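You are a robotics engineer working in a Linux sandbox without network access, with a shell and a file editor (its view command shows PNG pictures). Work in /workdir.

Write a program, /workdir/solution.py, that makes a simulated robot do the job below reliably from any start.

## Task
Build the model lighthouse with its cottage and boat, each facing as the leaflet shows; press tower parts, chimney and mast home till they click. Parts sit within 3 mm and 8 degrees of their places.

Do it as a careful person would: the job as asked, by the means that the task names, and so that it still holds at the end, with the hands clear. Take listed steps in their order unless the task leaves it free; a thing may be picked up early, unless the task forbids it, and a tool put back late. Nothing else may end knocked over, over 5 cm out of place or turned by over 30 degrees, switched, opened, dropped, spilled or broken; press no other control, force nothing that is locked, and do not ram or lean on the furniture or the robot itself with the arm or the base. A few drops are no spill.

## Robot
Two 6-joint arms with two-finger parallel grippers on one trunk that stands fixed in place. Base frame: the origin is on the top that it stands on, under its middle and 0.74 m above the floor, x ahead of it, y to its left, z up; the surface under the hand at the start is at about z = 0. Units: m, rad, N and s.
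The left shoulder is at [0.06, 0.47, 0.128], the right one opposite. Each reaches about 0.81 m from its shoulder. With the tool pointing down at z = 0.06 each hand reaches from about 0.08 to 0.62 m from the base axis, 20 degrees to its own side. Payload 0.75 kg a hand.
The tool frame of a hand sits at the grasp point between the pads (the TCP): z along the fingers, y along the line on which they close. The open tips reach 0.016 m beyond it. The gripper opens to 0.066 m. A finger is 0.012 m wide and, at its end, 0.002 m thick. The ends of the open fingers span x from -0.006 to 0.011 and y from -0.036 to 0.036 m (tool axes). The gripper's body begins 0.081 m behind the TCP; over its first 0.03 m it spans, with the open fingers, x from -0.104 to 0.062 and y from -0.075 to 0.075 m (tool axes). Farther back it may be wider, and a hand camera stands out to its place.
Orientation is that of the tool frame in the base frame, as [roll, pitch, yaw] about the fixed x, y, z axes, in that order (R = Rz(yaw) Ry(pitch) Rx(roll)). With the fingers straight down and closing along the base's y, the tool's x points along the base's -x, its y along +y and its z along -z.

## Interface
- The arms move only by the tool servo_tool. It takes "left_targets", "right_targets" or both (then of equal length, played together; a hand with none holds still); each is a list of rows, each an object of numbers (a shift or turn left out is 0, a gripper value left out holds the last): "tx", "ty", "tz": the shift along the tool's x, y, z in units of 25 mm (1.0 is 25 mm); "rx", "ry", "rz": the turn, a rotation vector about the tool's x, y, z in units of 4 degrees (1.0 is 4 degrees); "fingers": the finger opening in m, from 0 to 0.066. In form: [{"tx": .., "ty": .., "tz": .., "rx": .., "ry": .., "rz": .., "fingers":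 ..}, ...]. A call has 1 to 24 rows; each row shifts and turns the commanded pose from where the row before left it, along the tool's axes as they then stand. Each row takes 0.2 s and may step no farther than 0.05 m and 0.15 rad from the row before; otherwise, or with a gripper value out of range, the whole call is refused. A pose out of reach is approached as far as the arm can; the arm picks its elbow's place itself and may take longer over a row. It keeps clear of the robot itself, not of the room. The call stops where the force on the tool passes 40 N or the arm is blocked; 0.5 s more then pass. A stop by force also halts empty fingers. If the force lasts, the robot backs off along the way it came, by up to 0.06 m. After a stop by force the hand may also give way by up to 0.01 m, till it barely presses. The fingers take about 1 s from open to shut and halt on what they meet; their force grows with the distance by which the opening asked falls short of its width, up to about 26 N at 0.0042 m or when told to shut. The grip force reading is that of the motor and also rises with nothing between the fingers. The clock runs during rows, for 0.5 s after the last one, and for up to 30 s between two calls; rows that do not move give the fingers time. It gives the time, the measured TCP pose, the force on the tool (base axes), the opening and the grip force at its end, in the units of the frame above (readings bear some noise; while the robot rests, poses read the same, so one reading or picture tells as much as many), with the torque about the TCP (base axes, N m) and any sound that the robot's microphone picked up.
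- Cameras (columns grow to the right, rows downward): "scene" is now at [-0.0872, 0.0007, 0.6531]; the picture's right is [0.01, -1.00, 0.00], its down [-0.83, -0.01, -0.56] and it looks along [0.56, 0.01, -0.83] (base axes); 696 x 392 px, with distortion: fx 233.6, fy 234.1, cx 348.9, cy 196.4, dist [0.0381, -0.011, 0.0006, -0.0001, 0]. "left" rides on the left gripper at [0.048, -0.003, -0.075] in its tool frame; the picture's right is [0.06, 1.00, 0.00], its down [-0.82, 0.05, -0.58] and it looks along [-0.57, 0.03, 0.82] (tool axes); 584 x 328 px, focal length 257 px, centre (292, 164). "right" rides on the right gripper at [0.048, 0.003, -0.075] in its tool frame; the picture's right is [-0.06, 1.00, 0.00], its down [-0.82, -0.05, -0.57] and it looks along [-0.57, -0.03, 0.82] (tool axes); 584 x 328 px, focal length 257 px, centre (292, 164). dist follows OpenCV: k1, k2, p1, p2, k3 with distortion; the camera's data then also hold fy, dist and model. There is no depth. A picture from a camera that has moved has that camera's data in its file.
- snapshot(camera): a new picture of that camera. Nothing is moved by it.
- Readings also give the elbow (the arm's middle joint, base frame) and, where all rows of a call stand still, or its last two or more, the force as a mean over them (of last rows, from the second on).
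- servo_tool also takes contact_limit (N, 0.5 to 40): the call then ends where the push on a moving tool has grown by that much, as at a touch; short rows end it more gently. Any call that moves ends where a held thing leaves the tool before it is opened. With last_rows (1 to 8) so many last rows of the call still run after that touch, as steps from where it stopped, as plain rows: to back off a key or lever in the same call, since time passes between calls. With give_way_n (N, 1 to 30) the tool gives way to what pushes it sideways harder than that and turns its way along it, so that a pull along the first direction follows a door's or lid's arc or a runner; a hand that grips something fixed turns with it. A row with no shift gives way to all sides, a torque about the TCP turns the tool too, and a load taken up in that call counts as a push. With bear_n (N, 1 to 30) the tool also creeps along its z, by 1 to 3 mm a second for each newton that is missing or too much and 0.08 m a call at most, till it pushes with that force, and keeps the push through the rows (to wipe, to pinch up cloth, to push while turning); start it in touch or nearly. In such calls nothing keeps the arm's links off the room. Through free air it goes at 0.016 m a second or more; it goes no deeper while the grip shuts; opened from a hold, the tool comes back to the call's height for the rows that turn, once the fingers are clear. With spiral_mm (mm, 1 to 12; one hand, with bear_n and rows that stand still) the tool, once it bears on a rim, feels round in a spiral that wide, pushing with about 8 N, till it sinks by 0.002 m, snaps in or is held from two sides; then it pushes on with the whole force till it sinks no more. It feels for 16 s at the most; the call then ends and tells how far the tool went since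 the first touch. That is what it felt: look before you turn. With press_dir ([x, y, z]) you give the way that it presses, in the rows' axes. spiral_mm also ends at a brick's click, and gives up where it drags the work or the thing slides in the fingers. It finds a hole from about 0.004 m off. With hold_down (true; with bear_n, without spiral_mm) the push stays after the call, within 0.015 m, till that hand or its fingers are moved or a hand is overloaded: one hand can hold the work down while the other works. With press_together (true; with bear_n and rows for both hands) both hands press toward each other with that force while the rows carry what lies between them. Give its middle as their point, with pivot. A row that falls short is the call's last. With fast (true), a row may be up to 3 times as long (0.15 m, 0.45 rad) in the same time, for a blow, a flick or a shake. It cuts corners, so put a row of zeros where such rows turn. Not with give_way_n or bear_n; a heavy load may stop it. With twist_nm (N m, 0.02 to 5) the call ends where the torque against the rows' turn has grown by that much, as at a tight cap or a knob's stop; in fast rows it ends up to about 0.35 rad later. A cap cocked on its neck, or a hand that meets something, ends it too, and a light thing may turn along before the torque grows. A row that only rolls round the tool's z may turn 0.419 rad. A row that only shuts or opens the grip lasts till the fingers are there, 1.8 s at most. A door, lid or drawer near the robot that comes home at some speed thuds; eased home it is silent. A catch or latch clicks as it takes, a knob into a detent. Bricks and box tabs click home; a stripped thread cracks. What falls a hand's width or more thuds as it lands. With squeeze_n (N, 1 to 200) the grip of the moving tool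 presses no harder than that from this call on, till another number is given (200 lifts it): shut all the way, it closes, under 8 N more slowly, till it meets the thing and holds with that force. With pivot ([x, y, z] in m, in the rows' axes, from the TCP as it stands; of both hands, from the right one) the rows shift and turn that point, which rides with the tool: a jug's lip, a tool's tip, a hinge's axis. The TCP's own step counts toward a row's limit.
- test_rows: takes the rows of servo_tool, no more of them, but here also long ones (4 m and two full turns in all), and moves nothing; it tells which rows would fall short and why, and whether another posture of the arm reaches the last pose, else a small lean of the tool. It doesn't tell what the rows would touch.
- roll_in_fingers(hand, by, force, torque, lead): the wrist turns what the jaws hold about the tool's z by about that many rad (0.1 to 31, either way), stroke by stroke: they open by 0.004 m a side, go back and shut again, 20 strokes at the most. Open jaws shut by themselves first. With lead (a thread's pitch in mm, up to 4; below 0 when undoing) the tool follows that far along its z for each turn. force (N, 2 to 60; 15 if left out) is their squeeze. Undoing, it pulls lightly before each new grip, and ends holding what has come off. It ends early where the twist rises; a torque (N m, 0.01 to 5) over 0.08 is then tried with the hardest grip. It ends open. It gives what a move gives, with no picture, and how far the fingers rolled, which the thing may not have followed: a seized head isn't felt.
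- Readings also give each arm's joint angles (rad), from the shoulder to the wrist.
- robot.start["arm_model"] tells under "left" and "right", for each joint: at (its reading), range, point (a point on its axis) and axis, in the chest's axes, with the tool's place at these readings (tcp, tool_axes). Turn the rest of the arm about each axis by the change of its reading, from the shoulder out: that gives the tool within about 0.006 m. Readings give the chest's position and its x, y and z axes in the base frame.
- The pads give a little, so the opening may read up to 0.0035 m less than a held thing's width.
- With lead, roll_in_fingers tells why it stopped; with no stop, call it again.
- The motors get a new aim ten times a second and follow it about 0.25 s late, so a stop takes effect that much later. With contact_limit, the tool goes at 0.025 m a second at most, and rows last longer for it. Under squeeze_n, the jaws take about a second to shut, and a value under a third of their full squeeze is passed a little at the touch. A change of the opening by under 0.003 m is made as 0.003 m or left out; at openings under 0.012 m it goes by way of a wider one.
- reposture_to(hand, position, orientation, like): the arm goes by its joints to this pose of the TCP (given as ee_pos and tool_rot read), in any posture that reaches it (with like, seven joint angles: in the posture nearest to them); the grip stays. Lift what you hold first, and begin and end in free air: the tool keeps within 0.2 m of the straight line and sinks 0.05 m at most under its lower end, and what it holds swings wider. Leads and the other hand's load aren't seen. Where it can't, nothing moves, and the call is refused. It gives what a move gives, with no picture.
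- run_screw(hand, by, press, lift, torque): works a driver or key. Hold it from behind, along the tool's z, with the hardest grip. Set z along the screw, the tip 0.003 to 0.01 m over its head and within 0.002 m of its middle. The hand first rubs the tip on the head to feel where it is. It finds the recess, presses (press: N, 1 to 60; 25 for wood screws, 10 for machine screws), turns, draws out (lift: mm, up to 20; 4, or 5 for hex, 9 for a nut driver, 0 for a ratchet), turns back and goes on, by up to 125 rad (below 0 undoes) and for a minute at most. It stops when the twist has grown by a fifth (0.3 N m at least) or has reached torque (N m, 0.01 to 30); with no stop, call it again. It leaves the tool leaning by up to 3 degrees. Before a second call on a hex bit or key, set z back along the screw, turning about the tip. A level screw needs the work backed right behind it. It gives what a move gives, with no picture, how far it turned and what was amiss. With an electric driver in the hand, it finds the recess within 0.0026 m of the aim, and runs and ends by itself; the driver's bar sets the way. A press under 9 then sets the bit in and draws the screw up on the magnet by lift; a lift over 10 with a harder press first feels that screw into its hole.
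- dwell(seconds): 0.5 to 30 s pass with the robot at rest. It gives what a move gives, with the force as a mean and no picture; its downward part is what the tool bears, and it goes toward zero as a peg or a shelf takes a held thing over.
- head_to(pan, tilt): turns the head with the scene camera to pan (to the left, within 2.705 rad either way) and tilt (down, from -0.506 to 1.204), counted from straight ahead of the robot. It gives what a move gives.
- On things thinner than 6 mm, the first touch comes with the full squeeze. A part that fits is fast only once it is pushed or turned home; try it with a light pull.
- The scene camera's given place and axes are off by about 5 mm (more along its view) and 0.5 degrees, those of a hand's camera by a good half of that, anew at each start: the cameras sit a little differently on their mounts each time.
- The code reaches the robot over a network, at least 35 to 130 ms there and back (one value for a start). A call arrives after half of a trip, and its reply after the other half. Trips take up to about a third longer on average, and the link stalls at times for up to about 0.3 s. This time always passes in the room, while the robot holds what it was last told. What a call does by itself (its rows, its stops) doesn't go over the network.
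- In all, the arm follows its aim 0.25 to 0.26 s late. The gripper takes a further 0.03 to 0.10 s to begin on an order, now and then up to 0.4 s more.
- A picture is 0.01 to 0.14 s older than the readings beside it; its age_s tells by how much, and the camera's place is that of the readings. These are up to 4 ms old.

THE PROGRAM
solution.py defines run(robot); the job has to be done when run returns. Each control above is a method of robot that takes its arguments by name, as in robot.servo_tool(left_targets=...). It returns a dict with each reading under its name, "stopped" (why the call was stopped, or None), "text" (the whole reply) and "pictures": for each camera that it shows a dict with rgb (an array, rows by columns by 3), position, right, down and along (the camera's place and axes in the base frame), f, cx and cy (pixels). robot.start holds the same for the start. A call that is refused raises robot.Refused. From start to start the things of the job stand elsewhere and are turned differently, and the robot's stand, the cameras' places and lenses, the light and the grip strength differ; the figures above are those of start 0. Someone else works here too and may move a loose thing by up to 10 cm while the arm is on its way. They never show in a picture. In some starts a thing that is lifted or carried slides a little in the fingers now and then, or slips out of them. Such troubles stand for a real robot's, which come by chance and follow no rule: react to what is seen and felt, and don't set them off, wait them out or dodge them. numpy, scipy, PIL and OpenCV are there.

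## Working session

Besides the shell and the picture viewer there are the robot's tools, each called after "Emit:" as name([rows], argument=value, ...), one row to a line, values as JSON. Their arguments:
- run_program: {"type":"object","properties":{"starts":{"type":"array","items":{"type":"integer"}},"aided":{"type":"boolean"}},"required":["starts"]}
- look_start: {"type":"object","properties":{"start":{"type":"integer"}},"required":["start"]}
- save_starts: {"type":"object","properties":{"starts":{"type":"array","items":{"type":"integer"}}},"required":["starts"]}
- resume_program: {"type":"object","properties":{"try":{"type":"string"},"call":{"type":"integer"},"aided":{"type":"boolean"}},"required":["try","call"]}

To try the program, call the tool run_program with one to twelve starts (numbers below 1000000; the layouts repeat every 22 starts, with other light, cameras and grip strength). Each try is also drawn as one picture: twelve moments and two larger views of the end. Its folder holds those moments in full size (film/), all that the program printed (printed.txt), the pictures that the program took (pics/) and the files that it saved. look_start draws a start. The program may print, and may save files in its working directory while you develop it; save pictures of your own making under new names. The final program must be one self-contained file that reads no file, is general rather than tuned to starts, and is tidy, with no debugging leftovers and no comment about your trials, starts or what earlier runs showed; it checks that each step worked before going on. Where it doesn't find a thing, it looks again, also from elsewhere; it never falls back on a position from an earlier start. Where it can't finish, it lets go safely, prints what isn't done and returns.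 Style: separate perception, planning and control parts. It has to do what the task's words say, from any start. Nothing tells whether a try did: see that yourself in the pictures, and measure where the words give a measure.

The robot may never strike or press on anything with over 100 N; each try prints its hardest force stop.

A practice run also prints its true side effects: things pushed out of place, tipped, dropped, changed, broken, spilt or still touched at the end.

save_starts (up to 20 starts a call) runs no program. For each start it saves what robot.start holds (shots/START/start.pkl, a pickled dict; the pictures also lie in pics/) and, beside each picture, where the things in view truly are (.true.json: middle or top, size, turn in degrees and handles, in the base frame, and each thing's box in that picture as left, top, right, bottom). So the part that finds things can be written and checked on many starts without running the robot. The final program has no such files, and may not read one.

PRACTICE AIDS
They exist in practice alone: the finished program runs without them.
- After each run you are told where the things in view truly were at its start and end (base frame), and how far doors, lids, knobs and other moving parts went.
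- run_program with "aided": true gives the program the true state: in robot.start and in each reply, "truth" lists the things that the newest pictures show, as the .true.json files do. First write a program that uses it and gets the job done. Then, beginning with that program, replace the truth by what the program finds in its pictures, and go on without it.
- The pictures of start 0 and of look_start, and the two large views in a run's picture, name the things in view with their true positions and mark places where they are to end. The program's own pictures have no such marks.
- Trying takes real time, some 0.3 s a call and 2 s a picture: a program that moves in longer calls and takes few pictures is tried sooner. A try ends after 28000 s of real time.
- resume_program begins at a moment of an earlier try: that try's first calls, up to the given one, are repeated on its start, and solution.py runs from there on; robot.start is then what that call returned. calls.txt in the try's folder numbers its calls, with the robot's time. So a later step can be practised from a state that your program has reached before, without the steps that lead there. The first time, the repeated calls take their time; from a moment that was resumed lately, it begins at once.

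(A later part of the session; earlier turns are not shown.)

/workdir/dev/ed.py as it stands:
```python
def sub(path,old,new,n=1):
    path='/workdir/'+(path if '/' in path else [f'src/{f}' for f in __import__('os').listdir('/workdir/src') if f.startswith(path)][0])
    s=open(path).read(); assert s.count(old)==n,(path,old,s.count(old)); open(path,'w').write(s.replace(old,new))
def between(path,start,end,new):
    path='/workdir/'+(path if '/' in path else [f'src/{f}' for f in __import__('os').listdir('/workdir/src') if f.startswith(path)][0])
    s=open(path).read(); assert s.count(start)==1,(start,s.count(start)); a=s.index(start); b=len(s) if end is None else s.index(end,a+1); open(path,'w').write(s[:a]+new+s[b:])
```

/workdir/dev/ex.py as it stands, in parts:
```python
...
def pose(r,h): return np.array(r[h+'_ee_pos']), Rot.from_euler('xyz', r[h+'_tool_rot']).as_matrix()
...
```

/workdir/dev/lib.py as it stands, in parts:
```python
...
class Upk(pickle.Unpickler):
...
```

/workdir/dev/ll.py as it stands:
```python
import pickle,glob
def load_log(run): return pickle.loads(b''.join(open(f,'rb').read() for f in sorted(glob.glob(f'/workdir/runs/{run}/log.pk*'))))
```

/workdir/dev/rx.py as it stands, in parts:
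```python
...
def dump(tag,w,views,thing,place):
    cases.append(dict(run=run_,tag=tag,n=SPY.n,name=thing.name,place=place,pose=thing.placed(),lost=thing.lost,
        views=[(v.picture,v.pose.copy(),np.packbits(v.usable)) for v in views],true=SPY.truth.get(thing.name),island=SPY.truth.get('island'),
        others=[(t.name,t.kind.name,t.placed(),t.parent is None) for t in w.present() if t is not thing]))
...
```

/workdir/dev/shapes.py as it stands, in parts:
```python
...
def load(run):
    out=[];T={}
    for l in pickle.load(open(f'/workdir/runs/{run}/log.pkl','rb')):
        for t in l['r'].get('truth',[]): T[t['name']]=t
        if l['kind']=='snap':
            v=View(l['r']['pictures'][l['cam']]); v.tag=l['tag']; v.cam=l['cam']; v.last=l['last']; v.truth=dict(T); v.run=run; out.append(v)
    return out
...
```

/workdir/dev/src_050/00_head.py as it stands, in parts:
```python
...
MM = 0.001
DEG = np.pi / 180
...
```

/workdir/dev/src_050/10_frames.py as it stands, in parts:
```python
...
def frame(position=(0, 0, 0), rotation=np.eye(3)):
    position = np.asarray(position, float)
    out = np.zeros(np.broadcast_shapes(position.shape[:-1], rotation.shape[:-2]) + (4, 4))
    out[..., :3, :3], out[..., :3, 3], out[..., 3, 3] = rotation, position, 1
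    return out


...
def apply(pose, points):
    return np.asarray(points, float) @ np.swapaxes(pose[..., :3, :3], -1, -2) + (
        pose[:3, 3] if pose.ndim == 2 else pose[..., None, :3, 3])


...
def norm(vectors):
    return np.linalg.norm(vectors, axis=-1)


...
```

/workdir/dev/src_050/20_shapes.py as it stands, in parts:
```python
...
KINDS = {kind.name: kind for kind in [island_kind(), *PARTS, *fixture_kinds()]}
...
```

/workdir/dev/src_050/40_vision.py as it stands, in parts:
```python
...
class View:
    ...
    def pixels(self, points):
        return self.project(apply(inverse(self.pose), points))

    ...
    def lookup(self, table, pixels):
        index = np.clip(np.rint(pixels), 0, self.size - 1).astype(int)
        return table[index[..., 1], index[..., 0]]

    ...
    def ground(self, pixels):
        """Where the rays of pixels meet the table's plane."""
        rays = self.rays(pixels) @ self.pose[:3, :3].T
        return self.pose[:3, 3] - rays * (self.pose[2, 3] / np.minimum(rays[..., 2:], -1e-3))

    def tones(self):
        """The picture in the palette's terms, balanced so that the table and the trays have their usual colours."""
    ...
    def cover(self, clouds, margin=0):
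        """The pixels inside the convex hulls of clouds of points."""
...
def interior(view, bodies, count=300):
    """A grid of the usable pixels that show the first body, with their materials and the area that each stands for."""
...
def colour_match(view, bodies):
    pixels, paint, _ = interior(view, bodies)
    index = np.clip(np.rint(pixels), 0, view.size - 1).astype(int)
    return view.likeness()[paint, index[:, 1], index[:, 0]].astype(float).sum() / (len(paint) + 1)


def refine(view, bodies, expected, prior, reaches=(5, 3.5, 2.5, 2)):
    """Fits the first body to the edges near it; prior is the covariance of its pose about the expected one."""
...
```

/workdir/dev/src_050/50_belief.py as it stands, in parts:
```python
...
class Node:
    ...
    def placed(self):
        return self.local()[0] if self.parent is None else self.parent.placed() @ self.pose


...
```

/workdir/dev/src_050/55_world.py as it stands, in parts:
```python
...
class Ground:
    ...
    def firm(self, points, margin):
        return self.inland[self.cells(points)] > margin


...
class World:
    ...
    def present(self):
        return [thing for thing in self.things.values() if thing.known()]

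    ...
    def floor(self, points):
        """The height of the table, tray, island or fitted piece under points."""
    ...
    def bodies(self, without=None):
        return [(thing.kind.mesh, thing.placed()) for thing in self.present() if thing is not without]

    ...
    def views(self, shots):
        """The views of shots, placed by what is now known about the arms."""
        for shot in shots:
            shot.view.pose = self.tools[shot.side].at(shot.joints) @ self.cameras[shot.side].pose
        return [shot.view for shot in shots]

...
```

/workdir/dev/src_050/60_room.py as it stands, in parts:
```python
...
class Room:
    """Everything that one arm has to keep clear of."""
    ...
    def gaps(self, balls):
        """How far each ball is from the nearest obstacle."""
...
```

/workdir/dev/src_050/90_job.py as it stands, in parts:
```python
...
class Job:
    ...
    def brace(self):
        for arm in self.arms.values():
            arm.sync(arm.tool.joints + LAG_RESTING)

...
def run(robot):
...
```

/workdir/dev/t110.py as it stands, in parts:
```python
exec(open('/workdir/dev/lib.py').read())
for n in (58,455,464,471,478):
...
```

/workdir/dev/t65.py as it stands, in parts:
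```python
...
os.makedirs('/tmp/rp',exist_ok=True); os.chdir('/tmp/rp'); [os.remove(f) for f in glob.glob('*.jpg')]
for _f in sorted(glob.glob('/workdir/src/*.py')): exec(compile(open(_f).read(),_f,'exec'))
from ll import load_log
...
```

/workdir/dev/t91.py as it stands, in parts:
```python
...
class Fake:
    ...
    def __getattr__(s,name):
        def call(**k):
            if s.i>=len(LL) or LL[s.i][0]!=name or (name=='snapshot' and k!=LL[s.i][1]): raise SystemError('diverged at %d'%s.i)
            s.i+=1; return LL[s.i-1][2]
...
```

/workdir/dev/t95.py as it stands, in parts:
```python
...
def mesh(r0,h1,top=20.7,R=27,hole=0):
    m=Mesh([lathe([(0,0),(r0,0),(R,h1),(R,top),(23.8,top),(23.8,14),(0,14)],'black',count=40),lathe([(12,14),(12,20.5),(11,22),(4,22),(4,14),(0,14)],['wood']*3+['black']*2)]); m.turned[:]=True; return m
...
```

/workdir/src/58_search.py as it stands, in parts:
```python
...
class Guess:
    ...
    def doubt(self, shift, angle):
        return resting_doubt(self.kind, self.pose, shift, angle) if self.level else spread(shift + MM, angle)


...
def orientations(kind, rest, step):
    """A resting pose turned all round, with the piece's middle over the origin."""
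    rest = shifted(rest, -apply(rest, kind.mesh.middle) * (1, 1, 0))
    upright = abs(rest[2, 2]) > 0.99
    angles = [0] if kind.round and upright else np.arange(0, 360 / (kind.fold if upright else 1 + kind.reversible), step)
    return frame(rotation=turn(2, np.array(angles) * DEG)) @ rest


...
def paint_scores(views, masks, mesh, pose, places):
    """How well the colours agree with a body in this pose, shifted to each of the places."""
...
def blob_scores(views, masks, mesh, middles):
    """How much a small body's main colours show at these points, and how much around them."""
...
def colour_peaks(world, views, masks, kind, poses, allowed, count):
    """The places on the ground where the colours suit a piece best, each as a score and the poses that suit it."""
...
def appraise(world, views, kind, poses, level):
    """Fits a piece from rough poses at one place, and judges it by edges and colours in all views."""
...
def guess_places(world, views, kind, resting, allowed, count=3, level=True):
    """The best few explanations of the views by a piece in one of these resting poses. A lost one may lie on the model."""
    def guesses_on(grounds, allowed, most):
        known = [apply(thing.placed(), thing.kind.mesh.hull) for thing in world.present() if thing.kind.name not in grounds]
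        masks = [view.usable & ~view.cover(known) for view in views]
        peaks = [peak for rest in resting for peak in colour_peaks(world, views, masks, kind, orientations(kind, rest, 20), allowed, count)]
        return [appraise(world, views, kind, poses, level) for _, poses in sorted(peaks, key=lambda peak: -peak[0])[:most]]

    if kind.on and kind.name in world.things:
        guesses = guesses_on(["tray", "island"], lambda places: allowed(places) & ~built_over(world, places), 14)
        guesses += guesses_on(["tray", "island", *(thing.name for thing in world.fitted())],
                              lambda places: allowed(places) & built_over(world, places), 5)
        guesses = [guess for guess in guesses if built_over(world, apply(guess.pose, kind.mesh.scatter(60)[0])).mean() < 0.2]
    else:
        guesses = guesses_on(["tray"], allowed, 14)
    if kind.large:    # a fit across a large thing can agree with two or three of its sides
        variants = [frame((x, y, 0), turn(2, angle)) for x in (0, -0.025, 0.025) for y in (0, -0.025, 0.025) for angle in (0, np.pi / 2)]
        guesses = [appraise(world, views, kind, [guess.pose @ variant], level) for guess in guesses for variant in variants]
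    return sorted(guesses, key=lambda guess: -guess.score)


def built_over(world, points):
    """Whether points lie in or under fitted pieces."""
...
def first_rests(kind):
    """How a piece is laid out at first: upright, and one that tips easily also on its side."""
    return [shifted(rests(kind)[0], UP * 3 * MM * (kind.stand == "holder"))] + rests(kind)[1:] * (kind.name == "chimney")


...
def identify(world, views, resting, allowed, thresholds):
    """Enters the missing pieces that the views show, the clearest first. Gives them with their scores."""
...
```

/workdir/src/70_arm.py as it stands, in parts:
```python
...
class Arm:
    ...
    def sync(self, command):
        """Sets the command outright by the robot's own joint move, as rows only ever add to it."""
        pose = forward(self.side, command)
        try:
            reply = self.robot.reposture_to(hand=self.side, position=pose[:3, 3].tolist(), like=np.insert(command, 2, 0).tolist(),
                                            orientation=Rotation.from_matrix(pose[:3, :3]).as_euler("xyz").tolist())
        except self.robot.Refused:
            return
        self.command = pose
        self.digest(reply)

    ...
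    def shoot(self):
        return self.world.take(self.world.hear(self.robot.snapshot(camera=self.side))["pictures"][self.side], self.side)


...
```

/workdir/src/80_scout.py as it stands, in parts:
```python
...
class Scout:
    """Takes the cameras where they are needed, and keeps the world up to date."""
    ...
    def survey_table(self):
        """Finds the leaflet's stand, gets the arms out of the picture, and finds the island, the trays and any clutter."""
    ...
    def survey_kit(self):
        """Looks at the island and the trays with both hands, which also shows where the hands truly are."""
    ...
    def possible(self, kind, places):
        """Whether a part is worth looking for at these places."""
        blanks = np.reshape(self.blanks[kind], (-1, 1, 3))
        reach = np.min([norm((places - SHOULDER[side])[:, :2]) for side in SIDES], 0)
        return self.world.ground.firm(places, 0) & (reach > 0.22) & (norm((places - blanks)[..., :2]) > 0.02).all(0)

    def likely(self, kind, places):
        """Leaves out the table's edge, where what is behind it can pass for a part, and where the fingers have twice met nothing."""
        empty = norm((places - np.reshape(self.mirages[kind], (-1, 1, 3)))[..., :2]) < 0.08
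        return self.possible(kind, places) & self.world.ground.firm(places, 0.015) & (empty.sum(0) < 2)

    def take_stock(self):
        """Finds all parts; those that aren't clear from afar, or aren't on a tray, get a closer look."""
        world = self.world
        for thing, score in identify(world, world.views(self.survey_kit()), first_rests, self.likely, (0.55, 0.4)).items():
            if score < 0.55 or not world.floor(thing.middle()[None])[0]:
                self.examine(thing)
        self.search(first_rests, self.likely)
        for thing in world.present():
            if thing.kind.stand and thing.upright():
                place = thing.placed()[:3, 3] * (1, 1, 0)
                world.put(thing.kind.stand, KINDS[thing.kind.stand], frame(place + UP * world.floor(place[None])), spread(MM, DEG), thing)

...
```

```bash
cd /workdir && grep recognised /tmp/rp/log.txt; sed -n 150,329p src/20_shapes.py; python3 -c "
import cv2,numpy as np
cv2.imwrite('/tmp/m.png',np.vstack([cv2.resize(cv2.imread('/tmp/rp/g%s.png'%n),None,fx=.8,fy=.8) for n in ('464_1','464_2','478_1','478_24')]))"
```

```text
recognised-way 1 1 0.58 [ 0.467 -0.397  0.015] up1.00 | 0.04 [ 0.432 -0.384  0.015] up1.00
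recognised-    q0.67 c0.77
recognised-    q0.06 c0.51
  recognised 0.58 True
recognised-way 2 1 0.56 [ 0.466 -0.397  0.015] up1.00 | 0.55 [ 0.466 -0.397  0.015] up1.00
recognised-    q0.66 c0.77 q0.58 c0.82
recognised-    q0.67 c0.76 q0.58 c0.82
recognised-way 2 2 0.56 [ 0.466 -0.397  0.015] up1.00 | 0.55 [ 0.466 -0.397  0.015] up1.00 | 0.39 [ 0.464 -0.397  0.015] up-1.00
recognised-    q0.66 c0.77 q0.58 c0.82
recognised-    q0.67 c0.76 q0.58 c0.82
recognised-way 2 24 0.66 [ 0.458 -0.395  0.008] up-1.00 | 0.61 [ 0.466 -0.397  0.01 ] up-0.15 | 0.61 [ 0.466 -0.397  0.009] up-0.13
recognised-    q0.23 c0.72 q0.97 c0.66
recognised-    q0.82 c0.63 q0.21 c0.44
  recognised 0.66 True
recognised-way 1 1 0.53 [ 0.466 -0.397  0.015] up1.00 | 0.53 [ 0.466 -0.397  0.015] up1.00
recognised-    q0.60 c0.79
recognised-    q0.60 c0.79
  recognised 0.53 True
recognised-way 2 1 0.54 [ 0.467 -0.398  0.015] up1.00 | 0.54 [ 0.466 -0.397  0.016] up1.00
recognised-    q0.60 c0.79 q0.61 c0.79
recognised-    q0.59 c0.79 q0.61 c0.79
recognised-way 2 2 0.54 [ 0.467 -0.398  0.015] up1.00 | 0.54 [ 0.466 -0.397  0.016] up1.00 | 0.43 [ 0.471 -0.401  0.015] up-1.00
recognised-    q0.60 c0.79 q0.61 c0.79
recognised-    q0.59 c0.79 q0.61 c0.79
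recognised-way 2 24 0.60 [ 0.46  -0.384  0.012] up-0.97 | 0.55 [ 0.466 -0.397  0.023] up-1.00 | 0.54 [ 0.467 -0.398  0.015] up-0.98
recognised-    q0.77 c0.61 q0.12 c0.61
recognised-    q0.72 c0.65 q0.64 c0.65
  recognised 0.60 True
recognised-way 1 1 0.52 [ 0.467 -0.398  0.015] up1.00 | 0.09 [ 0.457 -0.422  0.015] up1.00
recognised-    q0.59 c0.78
recognised-    q0.16 c0.35
  recognised 0.52 True
recognised-way 2 1 0.55 [ 0.466 -0.397  0.015] up1.00 | 0.54 [ 0.467 -0.398  0.015] up1.00
recognised-    q0.59 c0.78 q0.63 c0.80
recognised-    q0.59 c0.78 q0.63 c0.80
recognised-way 2 2 0.55 [ 0.466 -0.397  0.015] up1.00 | 0.54 [ 0.467 -0.398  0.015] up1.00 | 0.42 [ 0.474 -0.406  0.015] up-1.00
recognised-    q0.59 c0.78 q0.63 c0.80
recognised-    q0.59 c0.78 q0.63 c0.80
recognised-way 2 24 0.66 [ 0.477 -0.407  0.007] up-1.00 | 0.65 [ 0.477 -0.407  0.007] up-1.00 | 0.56 [ 0.473 -0.405  0.014] up-0.96
recognised-    q0.98 c0.59 q0.19 c0.57
recognised-    q0.96 c0.60 q0.18 c0.57
  recognised 0.66 True
recognised-way 1 1 0.60 [ 0.466 -0.397  0.015] up1.00 | 0.06 [ 0.475 -0.426  0.015] up1.00
recognised-    q0.67 c0.80
recognised-    q0.09 c0.39
  recognised 0.60 True
recognised-way 2 1 0.56 [ 0.467 -0.397  0.015] up1.00 | 0.55 [ 0.467 -0.398  0.015] up1.00
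recognised-    q0.67 c0.80 q0.58 c0.80
recognised-    q0.67 c0.80 q0.58 c0.80
recognised-way 2 2 0.56 [ 0.467 -0.397  0.015] up1.00 | 0.55 [ 0.467 -0.398  0.015] up1.00 | 0.44 [ 0.472 -0.408  0.015] up-1.00
recognised-    q0.67 c0.80 q0.58 c0.80
recognised-    q0.67 c0.80 q0.58 c0.80
recognised-way 2 24 0.53 [ 0.471 -0.406  0.014] up-0.97 | 0.52 [ 0.471 -0.406  0.014] up-0.97 | 0.51 [ 0.465 -0.397  0.015] up-0.94
recognised-    q0.23 c0.62 q0.79 c0.62
recognised-    q0.23 c0.62 q0.80 c0.62
  recognised 0.56 True
    grips: tuple = ()       # azimuth of the lean (degrees), width, point of contact, how far behind the fingertips
    fold: int = 1           # in so many turns about its axis it looks and fits the same
    edge_grips: tuple = ()  # on upright edges or pegs: azimuth, width, how far down the fingertips go, how early they let go
    facings: int = 1        # in so many turns about its axis only its details tell which way it faces
    rise: float = None      # how high over its seat it comes clear, if that is more than the depth
    reversible: bool = False    # both its ends are alike
    stand: str = None       # what it comes standing in
    top: tuple = None       # the opening and the height at which the fingertips press it home
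    slippery: bool = False  # they slip off its top easily
    wobbly: bool = False    # it can tilt on its peg, but clicks only when upright

    def __post_init__(self):
        self.rise, self.lathed, self.large = self.rise or self.depth, self.round or self.facings > 4, self.mesh.radius > 0.1
        if self.lathed:
            self.mesh.turned = self.mesh.paint[self.mesh.sides[:, 0]] != PANE


ROCK = np.array([(-99.8, 65.6), (-113.7, 39.9), (-111.8, -5.2), (-95.8, -30.2), (-49.1, -33.4), (-22.2, -12.2),
                 (-21.3, -4.3), (29.7, -5.9), (69.6, 6.1), (79.6, 40.1), (61.6, 68.2), (-33.9, 66.5)])
SEA_TOP, ROCK_TOP, TRAY_FLOOR = 16, 30, 4
TOWER_AT, COTTAGE_AT, BOAT_AT = (-66, 18), (26, 34), (62, -43)


def island_kind():
    sea = rectangle(240, 150)
    pieces = [closed([level(inset(sea, 2), 0), level(sea, 2), level(sea, SEA_TOP - 2), level(inset(sea, 2), SEA_TOP)], "sea"),
              loft([level(ROCK, SEA_TOP), level(ROCK, ROCK_TOP - 2), level(inset(ROCK, 1.4), ROCK_TOP),
                    level(ROCK * 0 + (-45, 25), ROCK_TOP)], "rock"),
              square_peg(22, 22, ROCK_TOP, 40, TOWER_AT), square_peg(36, 18, ROCK_TOP, 38, COTTAGE_AT),
              square_peg(26, 11, SEA_TOP, 23, BOAT_AT)]
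    pieces += [prism(rectangle(23, 7.3, (-66, -36.3 - 7.3 * step)), SEA_TOP, 26 - 4 * step, "stone") for step in range(3)]
    return Kind("island", Mesh(pieces), [block(240, 150, 0, SEA_TOP), block(94, 100, 0, ROCK_TOP, (-67, 16), 22),
                                         block(130, 74, 0, ROCK_TOP, (15, 31), 15), block(23, 22, 0, 25, (-66, -43)),
                                         block(22, 22, 0, 40, TOWER_AT), block(36, 18, 0, 38, COTTAGE_AT),
                                         block(26, 11, 0, 23, BOAT_AT)])


def ring_kind(name, material, below, above, peg, on, seat, height=34, door=False):
    pieces = [lathe([(0, 0), (below, 0), (above, height), (0, height)], material, count=40),
              round_peg(peg, height, height + 10)]
    if door:
        pieces.append(pane(-6.2, 6.2, 2, 25, -below - 0.1, y_high=-below + 1.4))
    grips = [(azimuth, below + above, (0, 0, height * 0.55), 13) for azimuth in (range(0, 360, 15) if door else [0])]
    return Kind(name, Mesh(pieces), [drum(below, 0, height / 2), drum((below + above) / 2, 0, height),
                                     drum(peg, 0, height + 10)], not door, on, seat, 10, True, tuple(grips),
                facings=72 if door else 1, top=(0, height + 10))


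def tower_kinds():
    gallery = [lathe([(0, 0), (17.1, 0), (27, 9), (27, 20.7), (23.8, 20.7), (23.8, 14), (0, 14)], "black", count=40),
               lathe([(12, 14), (12, 20.5), (11, 22), (4, 22), (4, 14), (0, 14)], ["wood"] * 3 + ["black"] * 2)]
    beacon = [lathe([(0, 0), (2.7, 0), (3.65, 1.5), (3.65, 7.5), (7.45, 7.5), (7.45, 20.1), (4.9, 24.1), (0, 25.8)], "yellow", count=24)]
    glass = [lathe([(12, 0), (15.6, 0), (15.6, 38), (12, 38), (12, 0)], "glass", count=40)]
    dome = [lathe([(0, 0), (11, 0), (11, 6.4), (18.5, 6.4), (19, 14), (18, 16), (15, 21), (10.5, 26), (2.4, 29.6),
                   (2.4, 35), (3.8, 35.5), (1.8, 40), (0, 40)], ["red"] * 9 + ["brass"] * 3)]
    return [
        ring_kind("foot", "white", 29, 26.6, 13.4, "island", (*TOWER_AT, ROCK_TOP), 38, door=True),
        ring_kind("wide red ring", "red", 26.2, 24, 12.1, "foot", (0, 0, 38)),
        ring_kind("wide white ring", "white", 24.1, 21.8, 10.3, "wide red ring", (0, 0, 34)),
        ring_kind("narrow red ring", "red", 21.1, 18.9, 9.2, "wide white ring", (0, 0, 34)),
        ring_kind("narrow white ring", "white", 19.1, 17.2, 7.4, "narrow red ring", (0, 0, 34)),
        Kind("gallery", Mesh(gallery), [drum(17, 0, 22), drum(22, 4, 21), drum(27, 9, 21)], True, "narrow white ring", (0, 0, 34),
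             10, True, ((0, 54, (0, 0, 15), 8),), top=(13, 22)),
        Kind("beacon", Mesh(beacon), [drum(3, 0, 8), drum(7.5, 8, 26)], True, "gallery", (0, 0, 14.2), 6.2, False,
             ((0, 15, (0, 0, 17.5), 4),), rise=7.8, stand="holder"),
        Kind("glass", Mesh(glass, clear=True), [drum(15.6, 0, 38)], True, "gallery", (0, 0, 14), 8, True, ((0, 31, (0, 0, 25), 12),),
             rise=27, reversible=True, top=(26.5, 38), slippery=True),
        Kind("dome", Mesh(dome), [drum(11, 0, 26), drum(19, 6.4, 18), drum(4, 0, 40)], True, "glass", (0, 0, 31.6), 6.4, True,
             ((0, 38, (0, 0, 11.5), 7),), top=(14, 27.5), slippery=True)]


def cottage_kinds():
    walls = [prism(rectangle(52, 34), 0, 27.5, "white"), square_peg(32, 16, 27.5, 35), pane(-4.4, 4.4, 0.3, 17.7, -17.1),
             pane(12, 20, 10.5, 19.2, -17.1), pane(-20, -12, 10.5, 19.2, -17.1)]
    gables = [np.array([(x, -20, 0), (x, 20, 0), (x, 20, 8.5), (x, 0, 22.7), (x, -20, 8.5)]) for x in (-28, 28)]
    stack = np.array([(10, -7, 17.7), (24, -7, 17.7), (24, 0, 22.7), (24, 7, 17.7), (10, 7, 17.7), (10, 0, 22.7)])
    roof = [closed(gables, "slate"), closed([stack, level(stack[:, :2], 28.6)], "white"), round_peg(3, 28.6, 38, (17, 0), 16)]
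    chimney = [lathe([(3.5, 8), (3.5, 0), (6.3, 0), (6.3, 16), (3.5, 16), (3.5, 8)], ["black"] + ["clay"] * 3 + ["black"], count=24)]
    return [
        Kind("cottage", Mesh(walls), [block(52, 34, 0, 27.5), block(32, 16, 0, 35)], False, "island", (*COTTAGE_AT, ROCK_TOP),
             8, False, tuple((azimuth, 52 if azimuth % 180 else 34, (0, 0, 17), 11) for azimuth in (0, 90, 180, 270)), facings=2),
        Kind("roof", Mesh(roof), [*(block(56, depth, 0, 23.2 - 0.355 * depth) for depth in (40, 30, 20, 10, 2)),
                                  block(14, 14, 0, 28.6, (17, 0)), drum(3, 0, 38, (17, 0))], False, "cottage", (0, 0, 27.5), 7.5, False,
             tuple((azimuth, 56, (0, 0, 11), 7) if azimuth % 180 else (azimuth, 40, (0, 0, 6), 4) for azimuth in (0, 90, 180, 270)),
             facings=2),
        Kind("chimney", Mesh(chimney), [drum(6.3, 0, 16)], True, "roof", (17, 0, 28.6), 9.4, True, ((0, 12.6, (0, 0, 9), 4.5),),
             reversible=True, top=(8, 16), wobbly=True)]


def boat_kinds():
    side = [(-36, 11), (-22.3, 14), (9.8, 14), (26, 8)]
    plan = np.array([(x, -y) for x, y in side] + [(36, 0)] + side[::-1])
    boat = [loft([level(plan * 0, 0), level(plan, 0), level(plan, 17.5), level(plan * (0.915, 0.86) - (0.3, 0), 17.51),
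                  level(plan * 0, 17.51)], ["teal"] * 3 + ["wood"]),
            square_peg(10, 10, 17.5, 24.8, (-19, 0)), round_peg(2.6, 17.5, 27, (13, 0), 16)]
    wheelhouse = [prism(rectangle(18, 18), 0, 18.5, "yellow"), prism(rectangle(20.4, 20.4), 18.5, 20, "white")]
    wheelhouse += [pane(-5.3, 5.3, 10.2, 14.8, -9.1, quarter) for quarter in range(4)]
    mast = [lathe([(0, 0), (6, 0), (6, 16), (2.5, 16), (1.8, 58.4), (3.2, 61), (1.9, 64), (0, 64)],
                  ["brown"] * 4 + ["red"] * 3, count=20)]
    return [
        Kind("boat", Mesh(boat), [block(56, 28, 0, 17.5, (-8, 0), 5), block(30, 14, 0, 17.5, (21, 0), 7),
                                  block(10, 10, 0, 24.8, (-19, 0)), drum(2.6, 0, 27, (13, 0))], False, "island",
             (BOAT_AT[0] + 2, BOAT_AT[1], SEA_TOP), 7, False, ((0, 28, (-5, 0, 10), 7), (180, 28, (-5, 0, 10), 7)), facings=2,
             edge_grips=tuple((azimuth, 5.2, (13, 0, 18.8), 0) for azimuth in range(0, 360, 15))),
        Kind("wheelhouse", Mesh(wheelhouse), [block(19, 19, 0, 20)], False, "boat", (-19, 0, 17.5), 7.3, False,
             ((0, 20, (0, 0, 12), 6),), fold=4, edge_grips=((45, 26, (0, 0, 4.5), 0), (45, 26, (0, 0, 6), 4.5)), top=(0, 20)),
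        Kind("mast", Mesh(mast), [drum(6, 0, 16), drum(3, 0, 64)], True, "boat", (13, 0, 17.5), 9.5, True,
             ((0, 12, (0, 0, 10), 5),), stand="peg", top=(6, 16), wobbly=True)]


def fixture_kinds():
    tray = [loft([level(rounded(*size), z) for *size, z in [(264, 313, 14, 0), (271, 321, 14, 6), (268, 318, 12.5, 13),
                                                           (262, 312, 10, 13), (255, 305, 8, 4), (0, 0, 0, 4)]], "tray")]
    rims = [block(8, 321, 0, 13, (x, 0)) for x in (-131.5, 131.5)] + [block(271, 8, 0, 13, (0, y)) for y in (-156.5, 156.5)]
    slope = frame((0, -0.095, 0), turn(0, -30 * DEG))
    board = prism(rectangle(420, 3), 0, 305, "card")
    leaflet = [prism(rectangle(420, 193), 0, 2, "card"), (apply(slope, board[0] * MM) / MM, *board[1:])]
    leaflet += [closed([np.array([(x + side, -92, 2), (x + side, 84, 2), (x + side, 22, 200)]) for side in (-1.5, 1.5)], "card")
                for x in (-126, 126)]
    return [Kind("tray", Mesh(tray, soft=True), [block(262, 312, 0, TRAY_FLOOR), *rims]),
            Kind("leaflet", Mesh(leaflet), [block(420, 193, 0, 2), block(420, 4, 0, 305, pose=slope), block(256, 110, 0, 150, (0, 30))]),
            Kind("holder", Mesh([lathe([(0, 0), (9.6, 0), (9.6, 11), (0, 11)], "wood", count=24)]), [drum(9.6, 0, 11)], True),
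            Kind("peg", Mesh([round_peg(2.6, 0, 8, count=12)]), [drum(2.6, 0, 8)], True)]


PARTS = tower_kinds() + cottage_kinds() + boat_kinds()    # in the order of the leaflet's steps
KINDS = {kind.name: kind for kind in [island_kind(), *PARTS, *fixture_kinds()]}


def stack(kind):
    """The pieces from the island up to this one."""
    return [] if kind.on is None else stack(KINDS[kind.on]) + [kind]


def lying(kind, down):
    """The pose of a piece on the ground with this direction of its own pointing down."""
    rotation = turn(1, np.arccos(np.clip(-down[2], -1, 1))) @ turn(2, -np.arctan2(down[1], down[0]))
    return frame(-UP * (kind.mesh.hull @ rotation[2]).min(), rotation)


def distinct(kind, downs, angle):
    """Those of the directions that lie at least an angle apart, allowing for the piece's symmetry."""
    kept = []
    for down in downs:
        if kind.lathed:
            down = np.array([np.hypot(*down[:2]), 0, -abs(down[2]) if kind.reversible else down[2]])
        alike = turn(2, np.arange(kind.fold) * 2 * np.pi / kind.fold) @ down
        if not kept or (alike @ np.transpose(kept)).max() < np.cos(angle):
            kept.append(down)
    return kept


@lru_cache
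def rests(kind):
    """The poses in which a piece lies firmly on level ground, upright first."""
    hull = ConvexHull(kind.mesh.hull)
    cones = kind.mesh.hull[hull.simplices] - kind.mesh.middle
    volumes = np.abs(np.linalg.det(cones))
    points = kind.mesh.hull - kind.mesh.middle - volumes @ cones.sum(1) / 4 / volumes.sum()
    rocked = turn(2, np.arange(12) * 30 * DEG) @ turn(1, 16 * DEG) @ -UP
    downs = sorted(hull.equations[:, :3], key=lambda down: (points @ down).max())
    firm = [down for down in downs
            if (points @ (rocked @ lying(kind, down)[:3, :3]).T).max(0).min() > (points @ down).max() - 0.1 * MM]
    return [lying(kind, down) for down in distinct(kind, [-UP] + firm, 25 * DEG)]


@lru_cache
def tumbles(kind):
    """Poses with every side down, as a piece has that leans on something."""
    heights = np.linspace(-1, 1, 400)
    downs = turn(2, np.arange(400) * 2.4)[:, :, 0] * np.sqrt(1 - heights ** 2)[:, None] + np.outer(heights, UP)
    return [shifted(lying(kind, down), UP * lift) for down in distinct(kind, downs, (15 if kind.lathed else 26) * DEG)
            for lift in (0, 7 * MM)]


def finger_hulls(opening):
    """Convex clouds of points in the tool frame that enclose what a hand's camera sees of its fingers."""
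    wedge = [(-2.5, 0, 16), (7.5, 0, 16), (7.5, 1.5, 16), (25, 2, -60), (25, 27, -60), (-14, 2.5, -75), (-14, 90, -75)]
    bar = [(x, y, z) for x, z in ((26, -43), (32, -50), (20, -60)) for y in (6, 30)]
    return [(np.array(cloud) * MM + (0, opening / 2, 0)) * (1, side, 1) for cloud in (wedge, bar) for side in (1, -1)]
```

View /tmp/m.png

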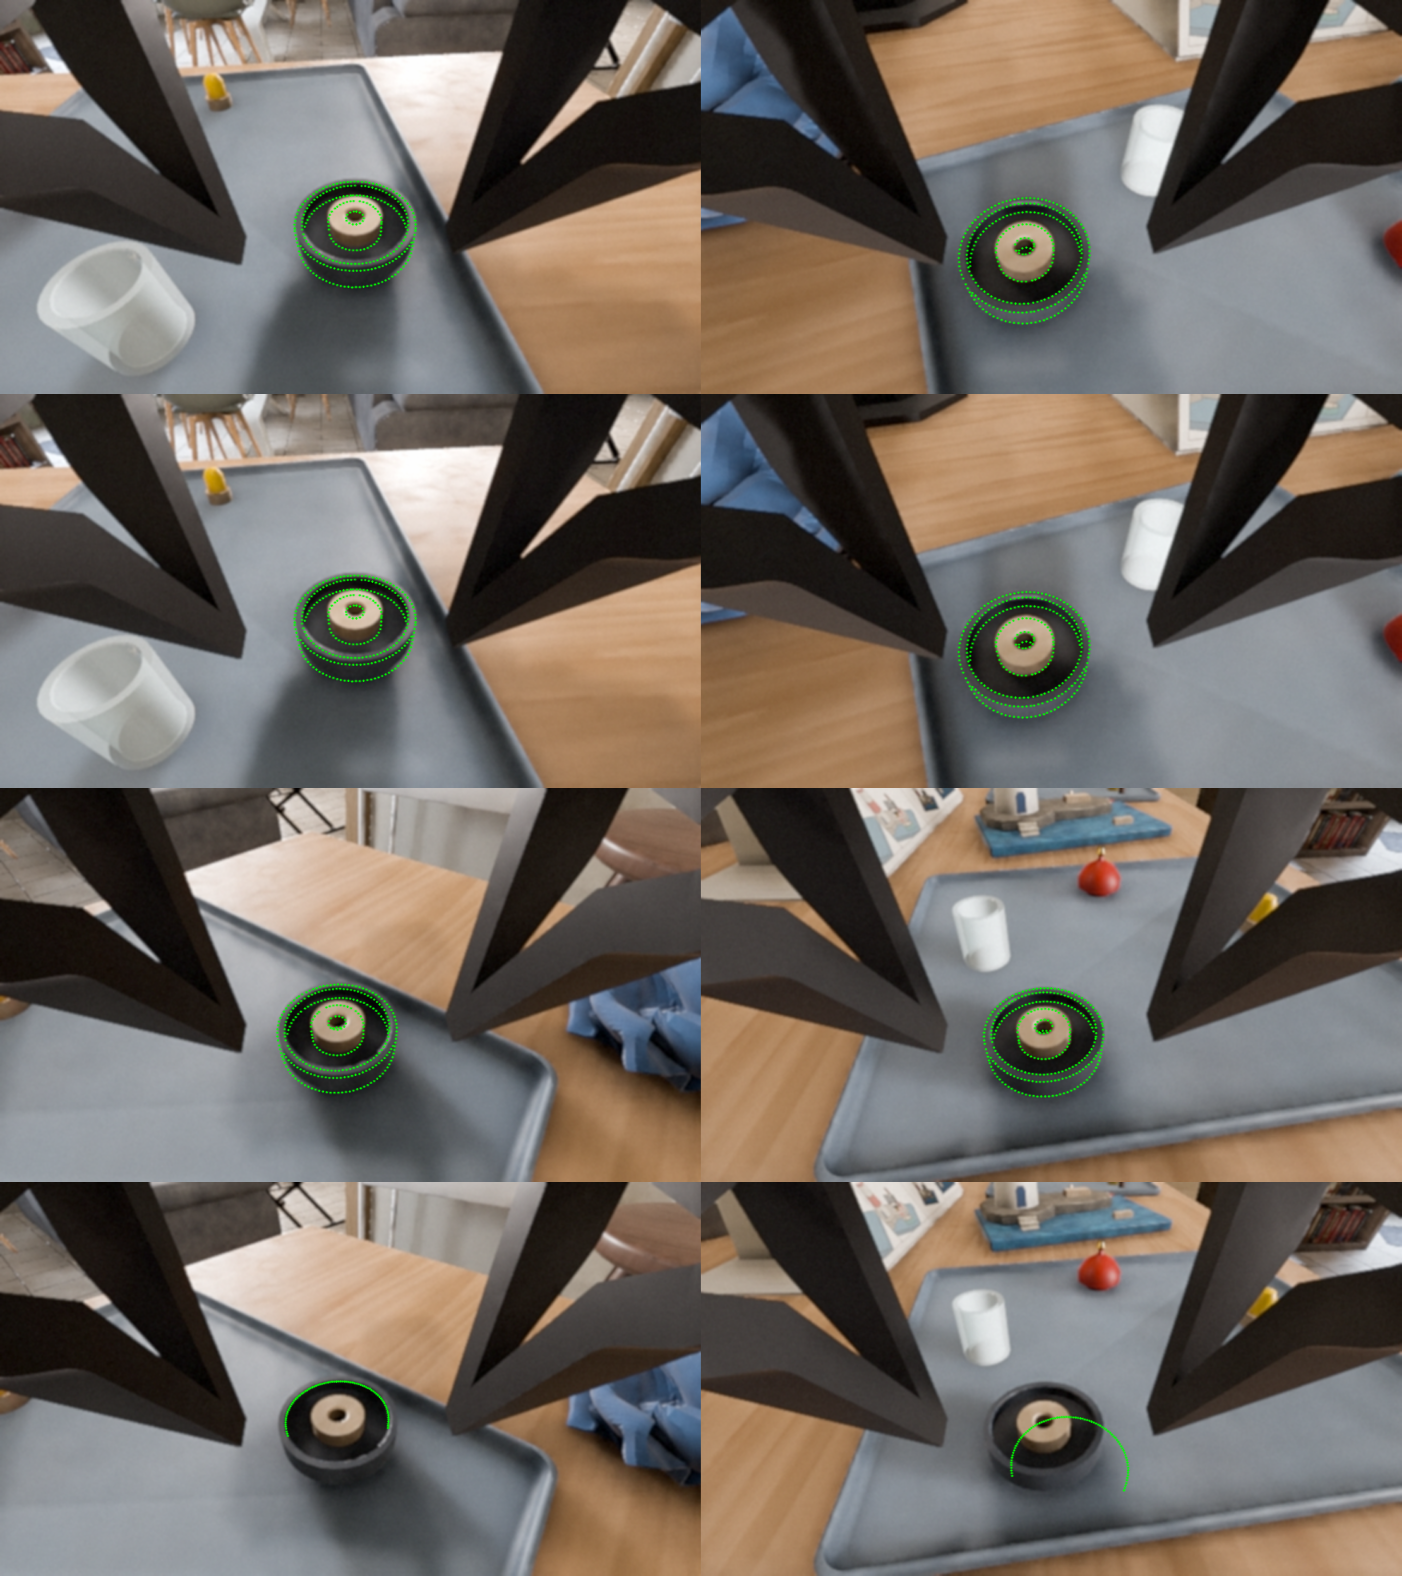

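```bash
cd /workdir && export OMP_NUM_THREADS=1 OPENBLAS_NUM_THREADS=1 && cat > dev/t111.py <<'E'
"""replays the survey of a run and pickles (world, views) at the first identify. t111 run..."""
import sys,os,glob,pickle,io
sys.path.insert(0,'/workdir/dev')
for _f in sorted(glob.glob('/workdir/src/*.py')): exec(compile(open(_f).read(),_f,'exec'))
from ll import load_log
class Pk(pickle.Pickler):
    def persistent_id(s,o):
        if isinstance(o,Kind): return 'kind:'+o.name
        if isinstance(o,type) and globals().get(o.__name__) is o and o.__name__ not in('Counter','Rotation'): return 'class:'+o.__name__
os.makedirs('/tmp/sv',exist_ok=True)
for run_ in sys.argv[1:]:
    ST,LL=load_log(run_); LL=[l for l in LL if l[2] is not None][:80]
    class Fake:
        start=ST; i=0
        class Refused(Exception): pass
        def __getattr__(s,name):
            def call(**k):
                if LL[s.i][0]!=name or (name=='snapshot' and k!=LL[s.i][1]): raise SystemError('diverged at %d'%s.i)
                s.i+=1; return LL[s.i-1][2]
            return call
    job=Job(Fake())
    try:
        job.brace(); job.scout.survey_table(); shots=job.scout.survey_kit()
        for s in shots: s.view.tones(); s.view.maps={'tones':s.view.maps['tones']}
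        Pk(open('/tmp/sv/%s.pkl'%run_,'wb')).dump((job.world,shots)); print(run_,'ok',flush=True)
    except Exception as e: print(run_,repr(e))
E
(python3 dev/t111.py $(ls runs | grep ^056) & python3 dev/t111.py $(ls runs | grep ^050); wait) 2>&1 | tr '\n' ' '; df -h /workdir /tmp | tail -2
```

```text
050_start155 ok 056_start163 ok 050_start158 ok 056_start169 ok 050_start159 ok 056_start176 ok 050_start161 ok 056_start180 ok 050_start162 ok 056_start184 ok 056_start185 ok 050_start163 ok 056_start189 ok 050_start165 ok 056_start191 ok 050_start167 ok 056_start193 ok 050_start169 ok 056_start194 ok 050_start172 ok 050_start174 ok 056_start196 ok 050_start175 ok 056_start197 ok /dev/vda        252G   27G   55G  33% /
/dev/vda        252G   27G   55G  33% /
```

```bash
cd /workdir && export OMP_NUM_THREADS=1 OPENBLAS_NUM_THREADS=1 && cat > dev/t112.py <<'E'
exec(open('/workdir/dev/lib.py').read())
w,shots=Upk(open('/tmp/sv/056_start163.pkl','rb')).load()
sc=Scout(None,w,None); views=w.views(shots); kind=KINDS['glass']
true=np.array([0.432,-0.312,0.004])
known=[apply(t.placed(),t.kind.mesh.hull) for t in w.present() if t.kind.name!='tray']
masks=[v.usable&~v.cover(known) for v in views]
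for rest in first_rests(kind):
    for s,P in colour_peaks(w,views,masks,kind,orientations(kind,rest,20),lambda p:sc.likely(kind,p),12): print('%.2f'%s,P[0][:3,3].round(3),'%.2f'%appraise(w,views,kind,P,True).score)
print(blob_scores(views,masks,kind.mesh,(true+(0,0,.019))[None]),paint_scores(views,masks,kind.mesh,np.eye(4),true[None]))
g=appraise(w,views,kind,[frame(true)],True); print(g.score,g.pose[:3,3])
for v in views:
    px,paint,_=interior(v,[(kind.mesh,g.pose)]+w.bodies())
    if len(px)>5:
        f=refine(v,[(kind.mesh,g.pose)]+w.bodies(),g.pose,g.doubt(3*MM,3*DEG))
        print(len(px),np.median(v.lookup(v.tones(),px),0).round(2),'cm %.2f'%colour_match(v,[(kind.mesh,g.pose)]+w.bodies()),f and round(f.quality,2), 'tray',np.median(v.lookup(v.tones(),v.pixels(true+np.array([(.04,.04,0),(.04,-.04,0),(.05,0,0),(.15,.04,0)]))),0).round(2))
print(w.things['leaflet'].placed().round(3))
E
python3 dev/t112.py
```

```text
0.76 [ 0.638 -0.374  0.004] 0.44
0.61 [ 0.61  -0.214  0.004] 0.35
0.44 [0.447 0.197 0.004] 0.29
0.43 [ 0.441 -0.233  0.004] 0.18
0.35 [0.469 0.213 0.004] 0.29
0.34 [ 0.619 -0.239  0.004] 0.35
0.34 [ 0.641 -0.399  0.004] 0.47
0.34 [ 0.632 -0.35   0.004] 0.44
0.32 [ 0.453 -0.257  0.004] 0.23
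0.31 [ 0.438 -0.208  0.004] 0.25
0.31 [0.312 0.234 0.   ] 0.16
0.30 [0.321 0.01  0.   ] 0.44
[[0.679]
 [0.052]] [0.24]
0.5745725773180016 [ 0.428 -0.312  0.004]
81 [ 0.06 -0.04  3.33] cm 0.00 0.07 tray [-0.08  0.04  4.52]
175 [ 0.11 -0.09  4.72] cm 0.62 0.64 tray [-0.05  0.03  4.5 ]
215 [-0.03 -0.01  4.72] cm 0.35 1.11 tray [-0.07  0.05  4.37]
43 [-0.   -0.01  4.77] cm 0.36 1.13 tray [-0.02  0.02  4.56]
[[ 0.06  -0.998  0.002  0.216]
 [ 0.998  0.06  -0.002  0.009]
 [ 0.002  0.002  1.     0.001]
 [ 0.     0.     0.     1.   ]]
```

```bash
cd /workdir && cp -r src dev/src_056 && cat > /tmp/e.py <<'E'
from ed import *
between('80','    def likely(self, kind, places):','    def take_stock(self):','''    def likely(self, kind, places):
        """Leaves out the edges of the table and the leaflet, which can pass for a part, and where the fingers have twice met nothing."""
        world = self.world
        empty = norm((places - np.reshape(self.mirages[kind], (-1, 1, 3)))[..., :2]) < 0.08
        room = Room(world, [thing for thing in world.present() if thing.kind.name != "leaflet"])
        apart = room.gaps(np.c_[places[:, :2], np.full(len(places), 0.03), np.zeros(len(places))]) > 0.029
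        return self.possible(kind, places) & world.ground.firm(places, 0.015) & apart & (empty.sum(0) < 2)

''')
sub('58','''    return sorted(guesses, key=lambda guess: -guess.score)


def built_over''','''    return sorted((guess for guess in guesses if level or not sunk(world, guess)), key=lambda guess: -guess.score)


def sunk(world, guess):
    points = apply(guess.pose, guess.kind.mesh.hull)
    return points[:, 2].min() < world.floor(points).min() - 3 * MM


def built_over''')
E
PYTHONPATH=dev python3 /tmp/e.py; grep -n "def likely" -A10 src/80_scout.py; cat dev/aid.py | head -30; ls shots | head -30 | tr '\n' ' '; ls shots/0 shots/0/pics
```

```text
131:    def likely(self, kind, places):
132-        """Leaves out the edges of the table and the leaflet, which can pass for a part, and where the fingers have twice met nothing."""
133-        world = self.world
134-        empty = norm((places - np.reshape(self.mirages[kind], (-1, 1, 3)))[..., :2]) < 0.08
135-        room = Room(world, [thing for thing in world.present() if thing.kind.name != "leaflet"])
136-        apart = room.gaps(np.c_[places[:, :2], np.full(len(places), 0.03), np.zeros(len(places))]) > 0.029
137-        return self.possible(kind, places) & world.ground.firm(places, 0.015) & apart & (empty.sum(0) < 2)
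138-
139-    def take_stock(self):
140-        """Finds all parts; those that aren't clear from afar, or aren't on a tray, get a closer look."""
141-        world = self.world
np.set_printoptions(suppress=True, precision=3, linewidth=190)
TRUE={'model island':'island','tower foot':'foot','wide red tower ring':'wide red ring','wide white tower ring':'wide white ring','narrow red tower ring':'narrow red ring','narrow white tower ring':'narrow white ring',
 'tower gallery':'gallery','model beacon':'beacon','lantern glass':'glass','lantern dome':'dome','model cottage':'cottage','cottage roof':'roof','model chimney':'chimney','model fishing boat':'boat','wheelhouse':'wheelhouse','model mast':'mast',
 'first lighthouse tray':'right tray','second lighthouse tray':'left tray','lighthouse leaflet':'leaflet'}
def true_pose(t):
    c=np.array(t['centre'])
    if t['tilt']>45:
        R=turn(2,t['yaw']*DEG)@turn(0,np.pi/2); return frame(c-R[:,2]*t['size'][2]/2,R)
    return frame([c[0],c[1],t['foot_top_z'][0]],turn(2,t['yaw']*DEG))
def draw(view,bodies,ks=None,s=2,crop=None,rot=True,gamma=.8):
    im=cv2.resize((255*(view.image[...,::-1]/255)**gamma).clip(0,255).astype('u1'),None,fx=s,fy=s,interpolation=cv2.INTER_CUBIC)
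    for k in (range(len(bodies)) if ks is None else ks):
        o=view.outline([bodies[k]]+bodies[:k]+bodies[k+1:],250)
        if o is None: continue
        for p in (view.pixels(apply(bodies[k][1],o.points))+.5)*s-.5: cv2.circle(im,(int(round(p[0]*4)),int(round(p[1]*4))),3,(0,255,0),-1,cv2.LINE_AA,2)
    if crop is not None:
        x0,y0,w,h=crop; x0=int(np.clip(x0,0,view.size[0]-w)); y0=int(np.clip(y0,0,view.size[1]-h)); im=im[int(y0*s):int(y0*s)+int(h*s),int(x0*s):int(x0*s)+int(w*s)]
    return np.ascontiguousarray(im[::-1,::-1] if rot else im)
def sheet(ims,c,name='/workdir/pics/a.png'):
    H=max(i.shape[0] for i in ims);W=max(i.shape[1] for i in ims)
    ims=[np.pad(i,((0,H-i.shape[0]),(0,W-i.shape[1]),(0,0))) for i in ims]
    while len(ims)%c: ims.append(ims[0]*0)
    cv2.imwrite(name,np.vstack([np.hstack(ims[i:i+c]) for i in range(0,len(ims),c)]))
def label(im,text):
    for k,t in enumerate(text.split('\n')): cv2.putText(im,t,(4,16+16*k),0,.5,(0,0,0),3,cv2.LINE_AA); cv2.putText(im,t,(4,16+16*k),0,.5,(0,255,255),1,cv2.LINE_AA)
    return im
def six(d): return '[%s | %s]'%(' '.join('%.1f'%v for v in d[:3]/MM),' '.join('%.1f'%v for v in d[3:]/DEG))
def heading(pose): return np.arctan2(pose[1, 0], pose[0, 0])
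def wrap(angle): return (angle + np.pi) % (2 * np.pi) - np.pi
0 1 10 11 110 111 112 113 114 115 116 117 118 119 12 120 121 122 123 124 125 126 127 128 129 13 14 15 16 17 shots/0:
pics
start.pkl

shots/0/pics:
000_left.json
000_left.png
000_left.true.json
000_right.json
000_right.png
000_right.true.json
000_scene.json
000_scene.png
000_scene.true.json
```

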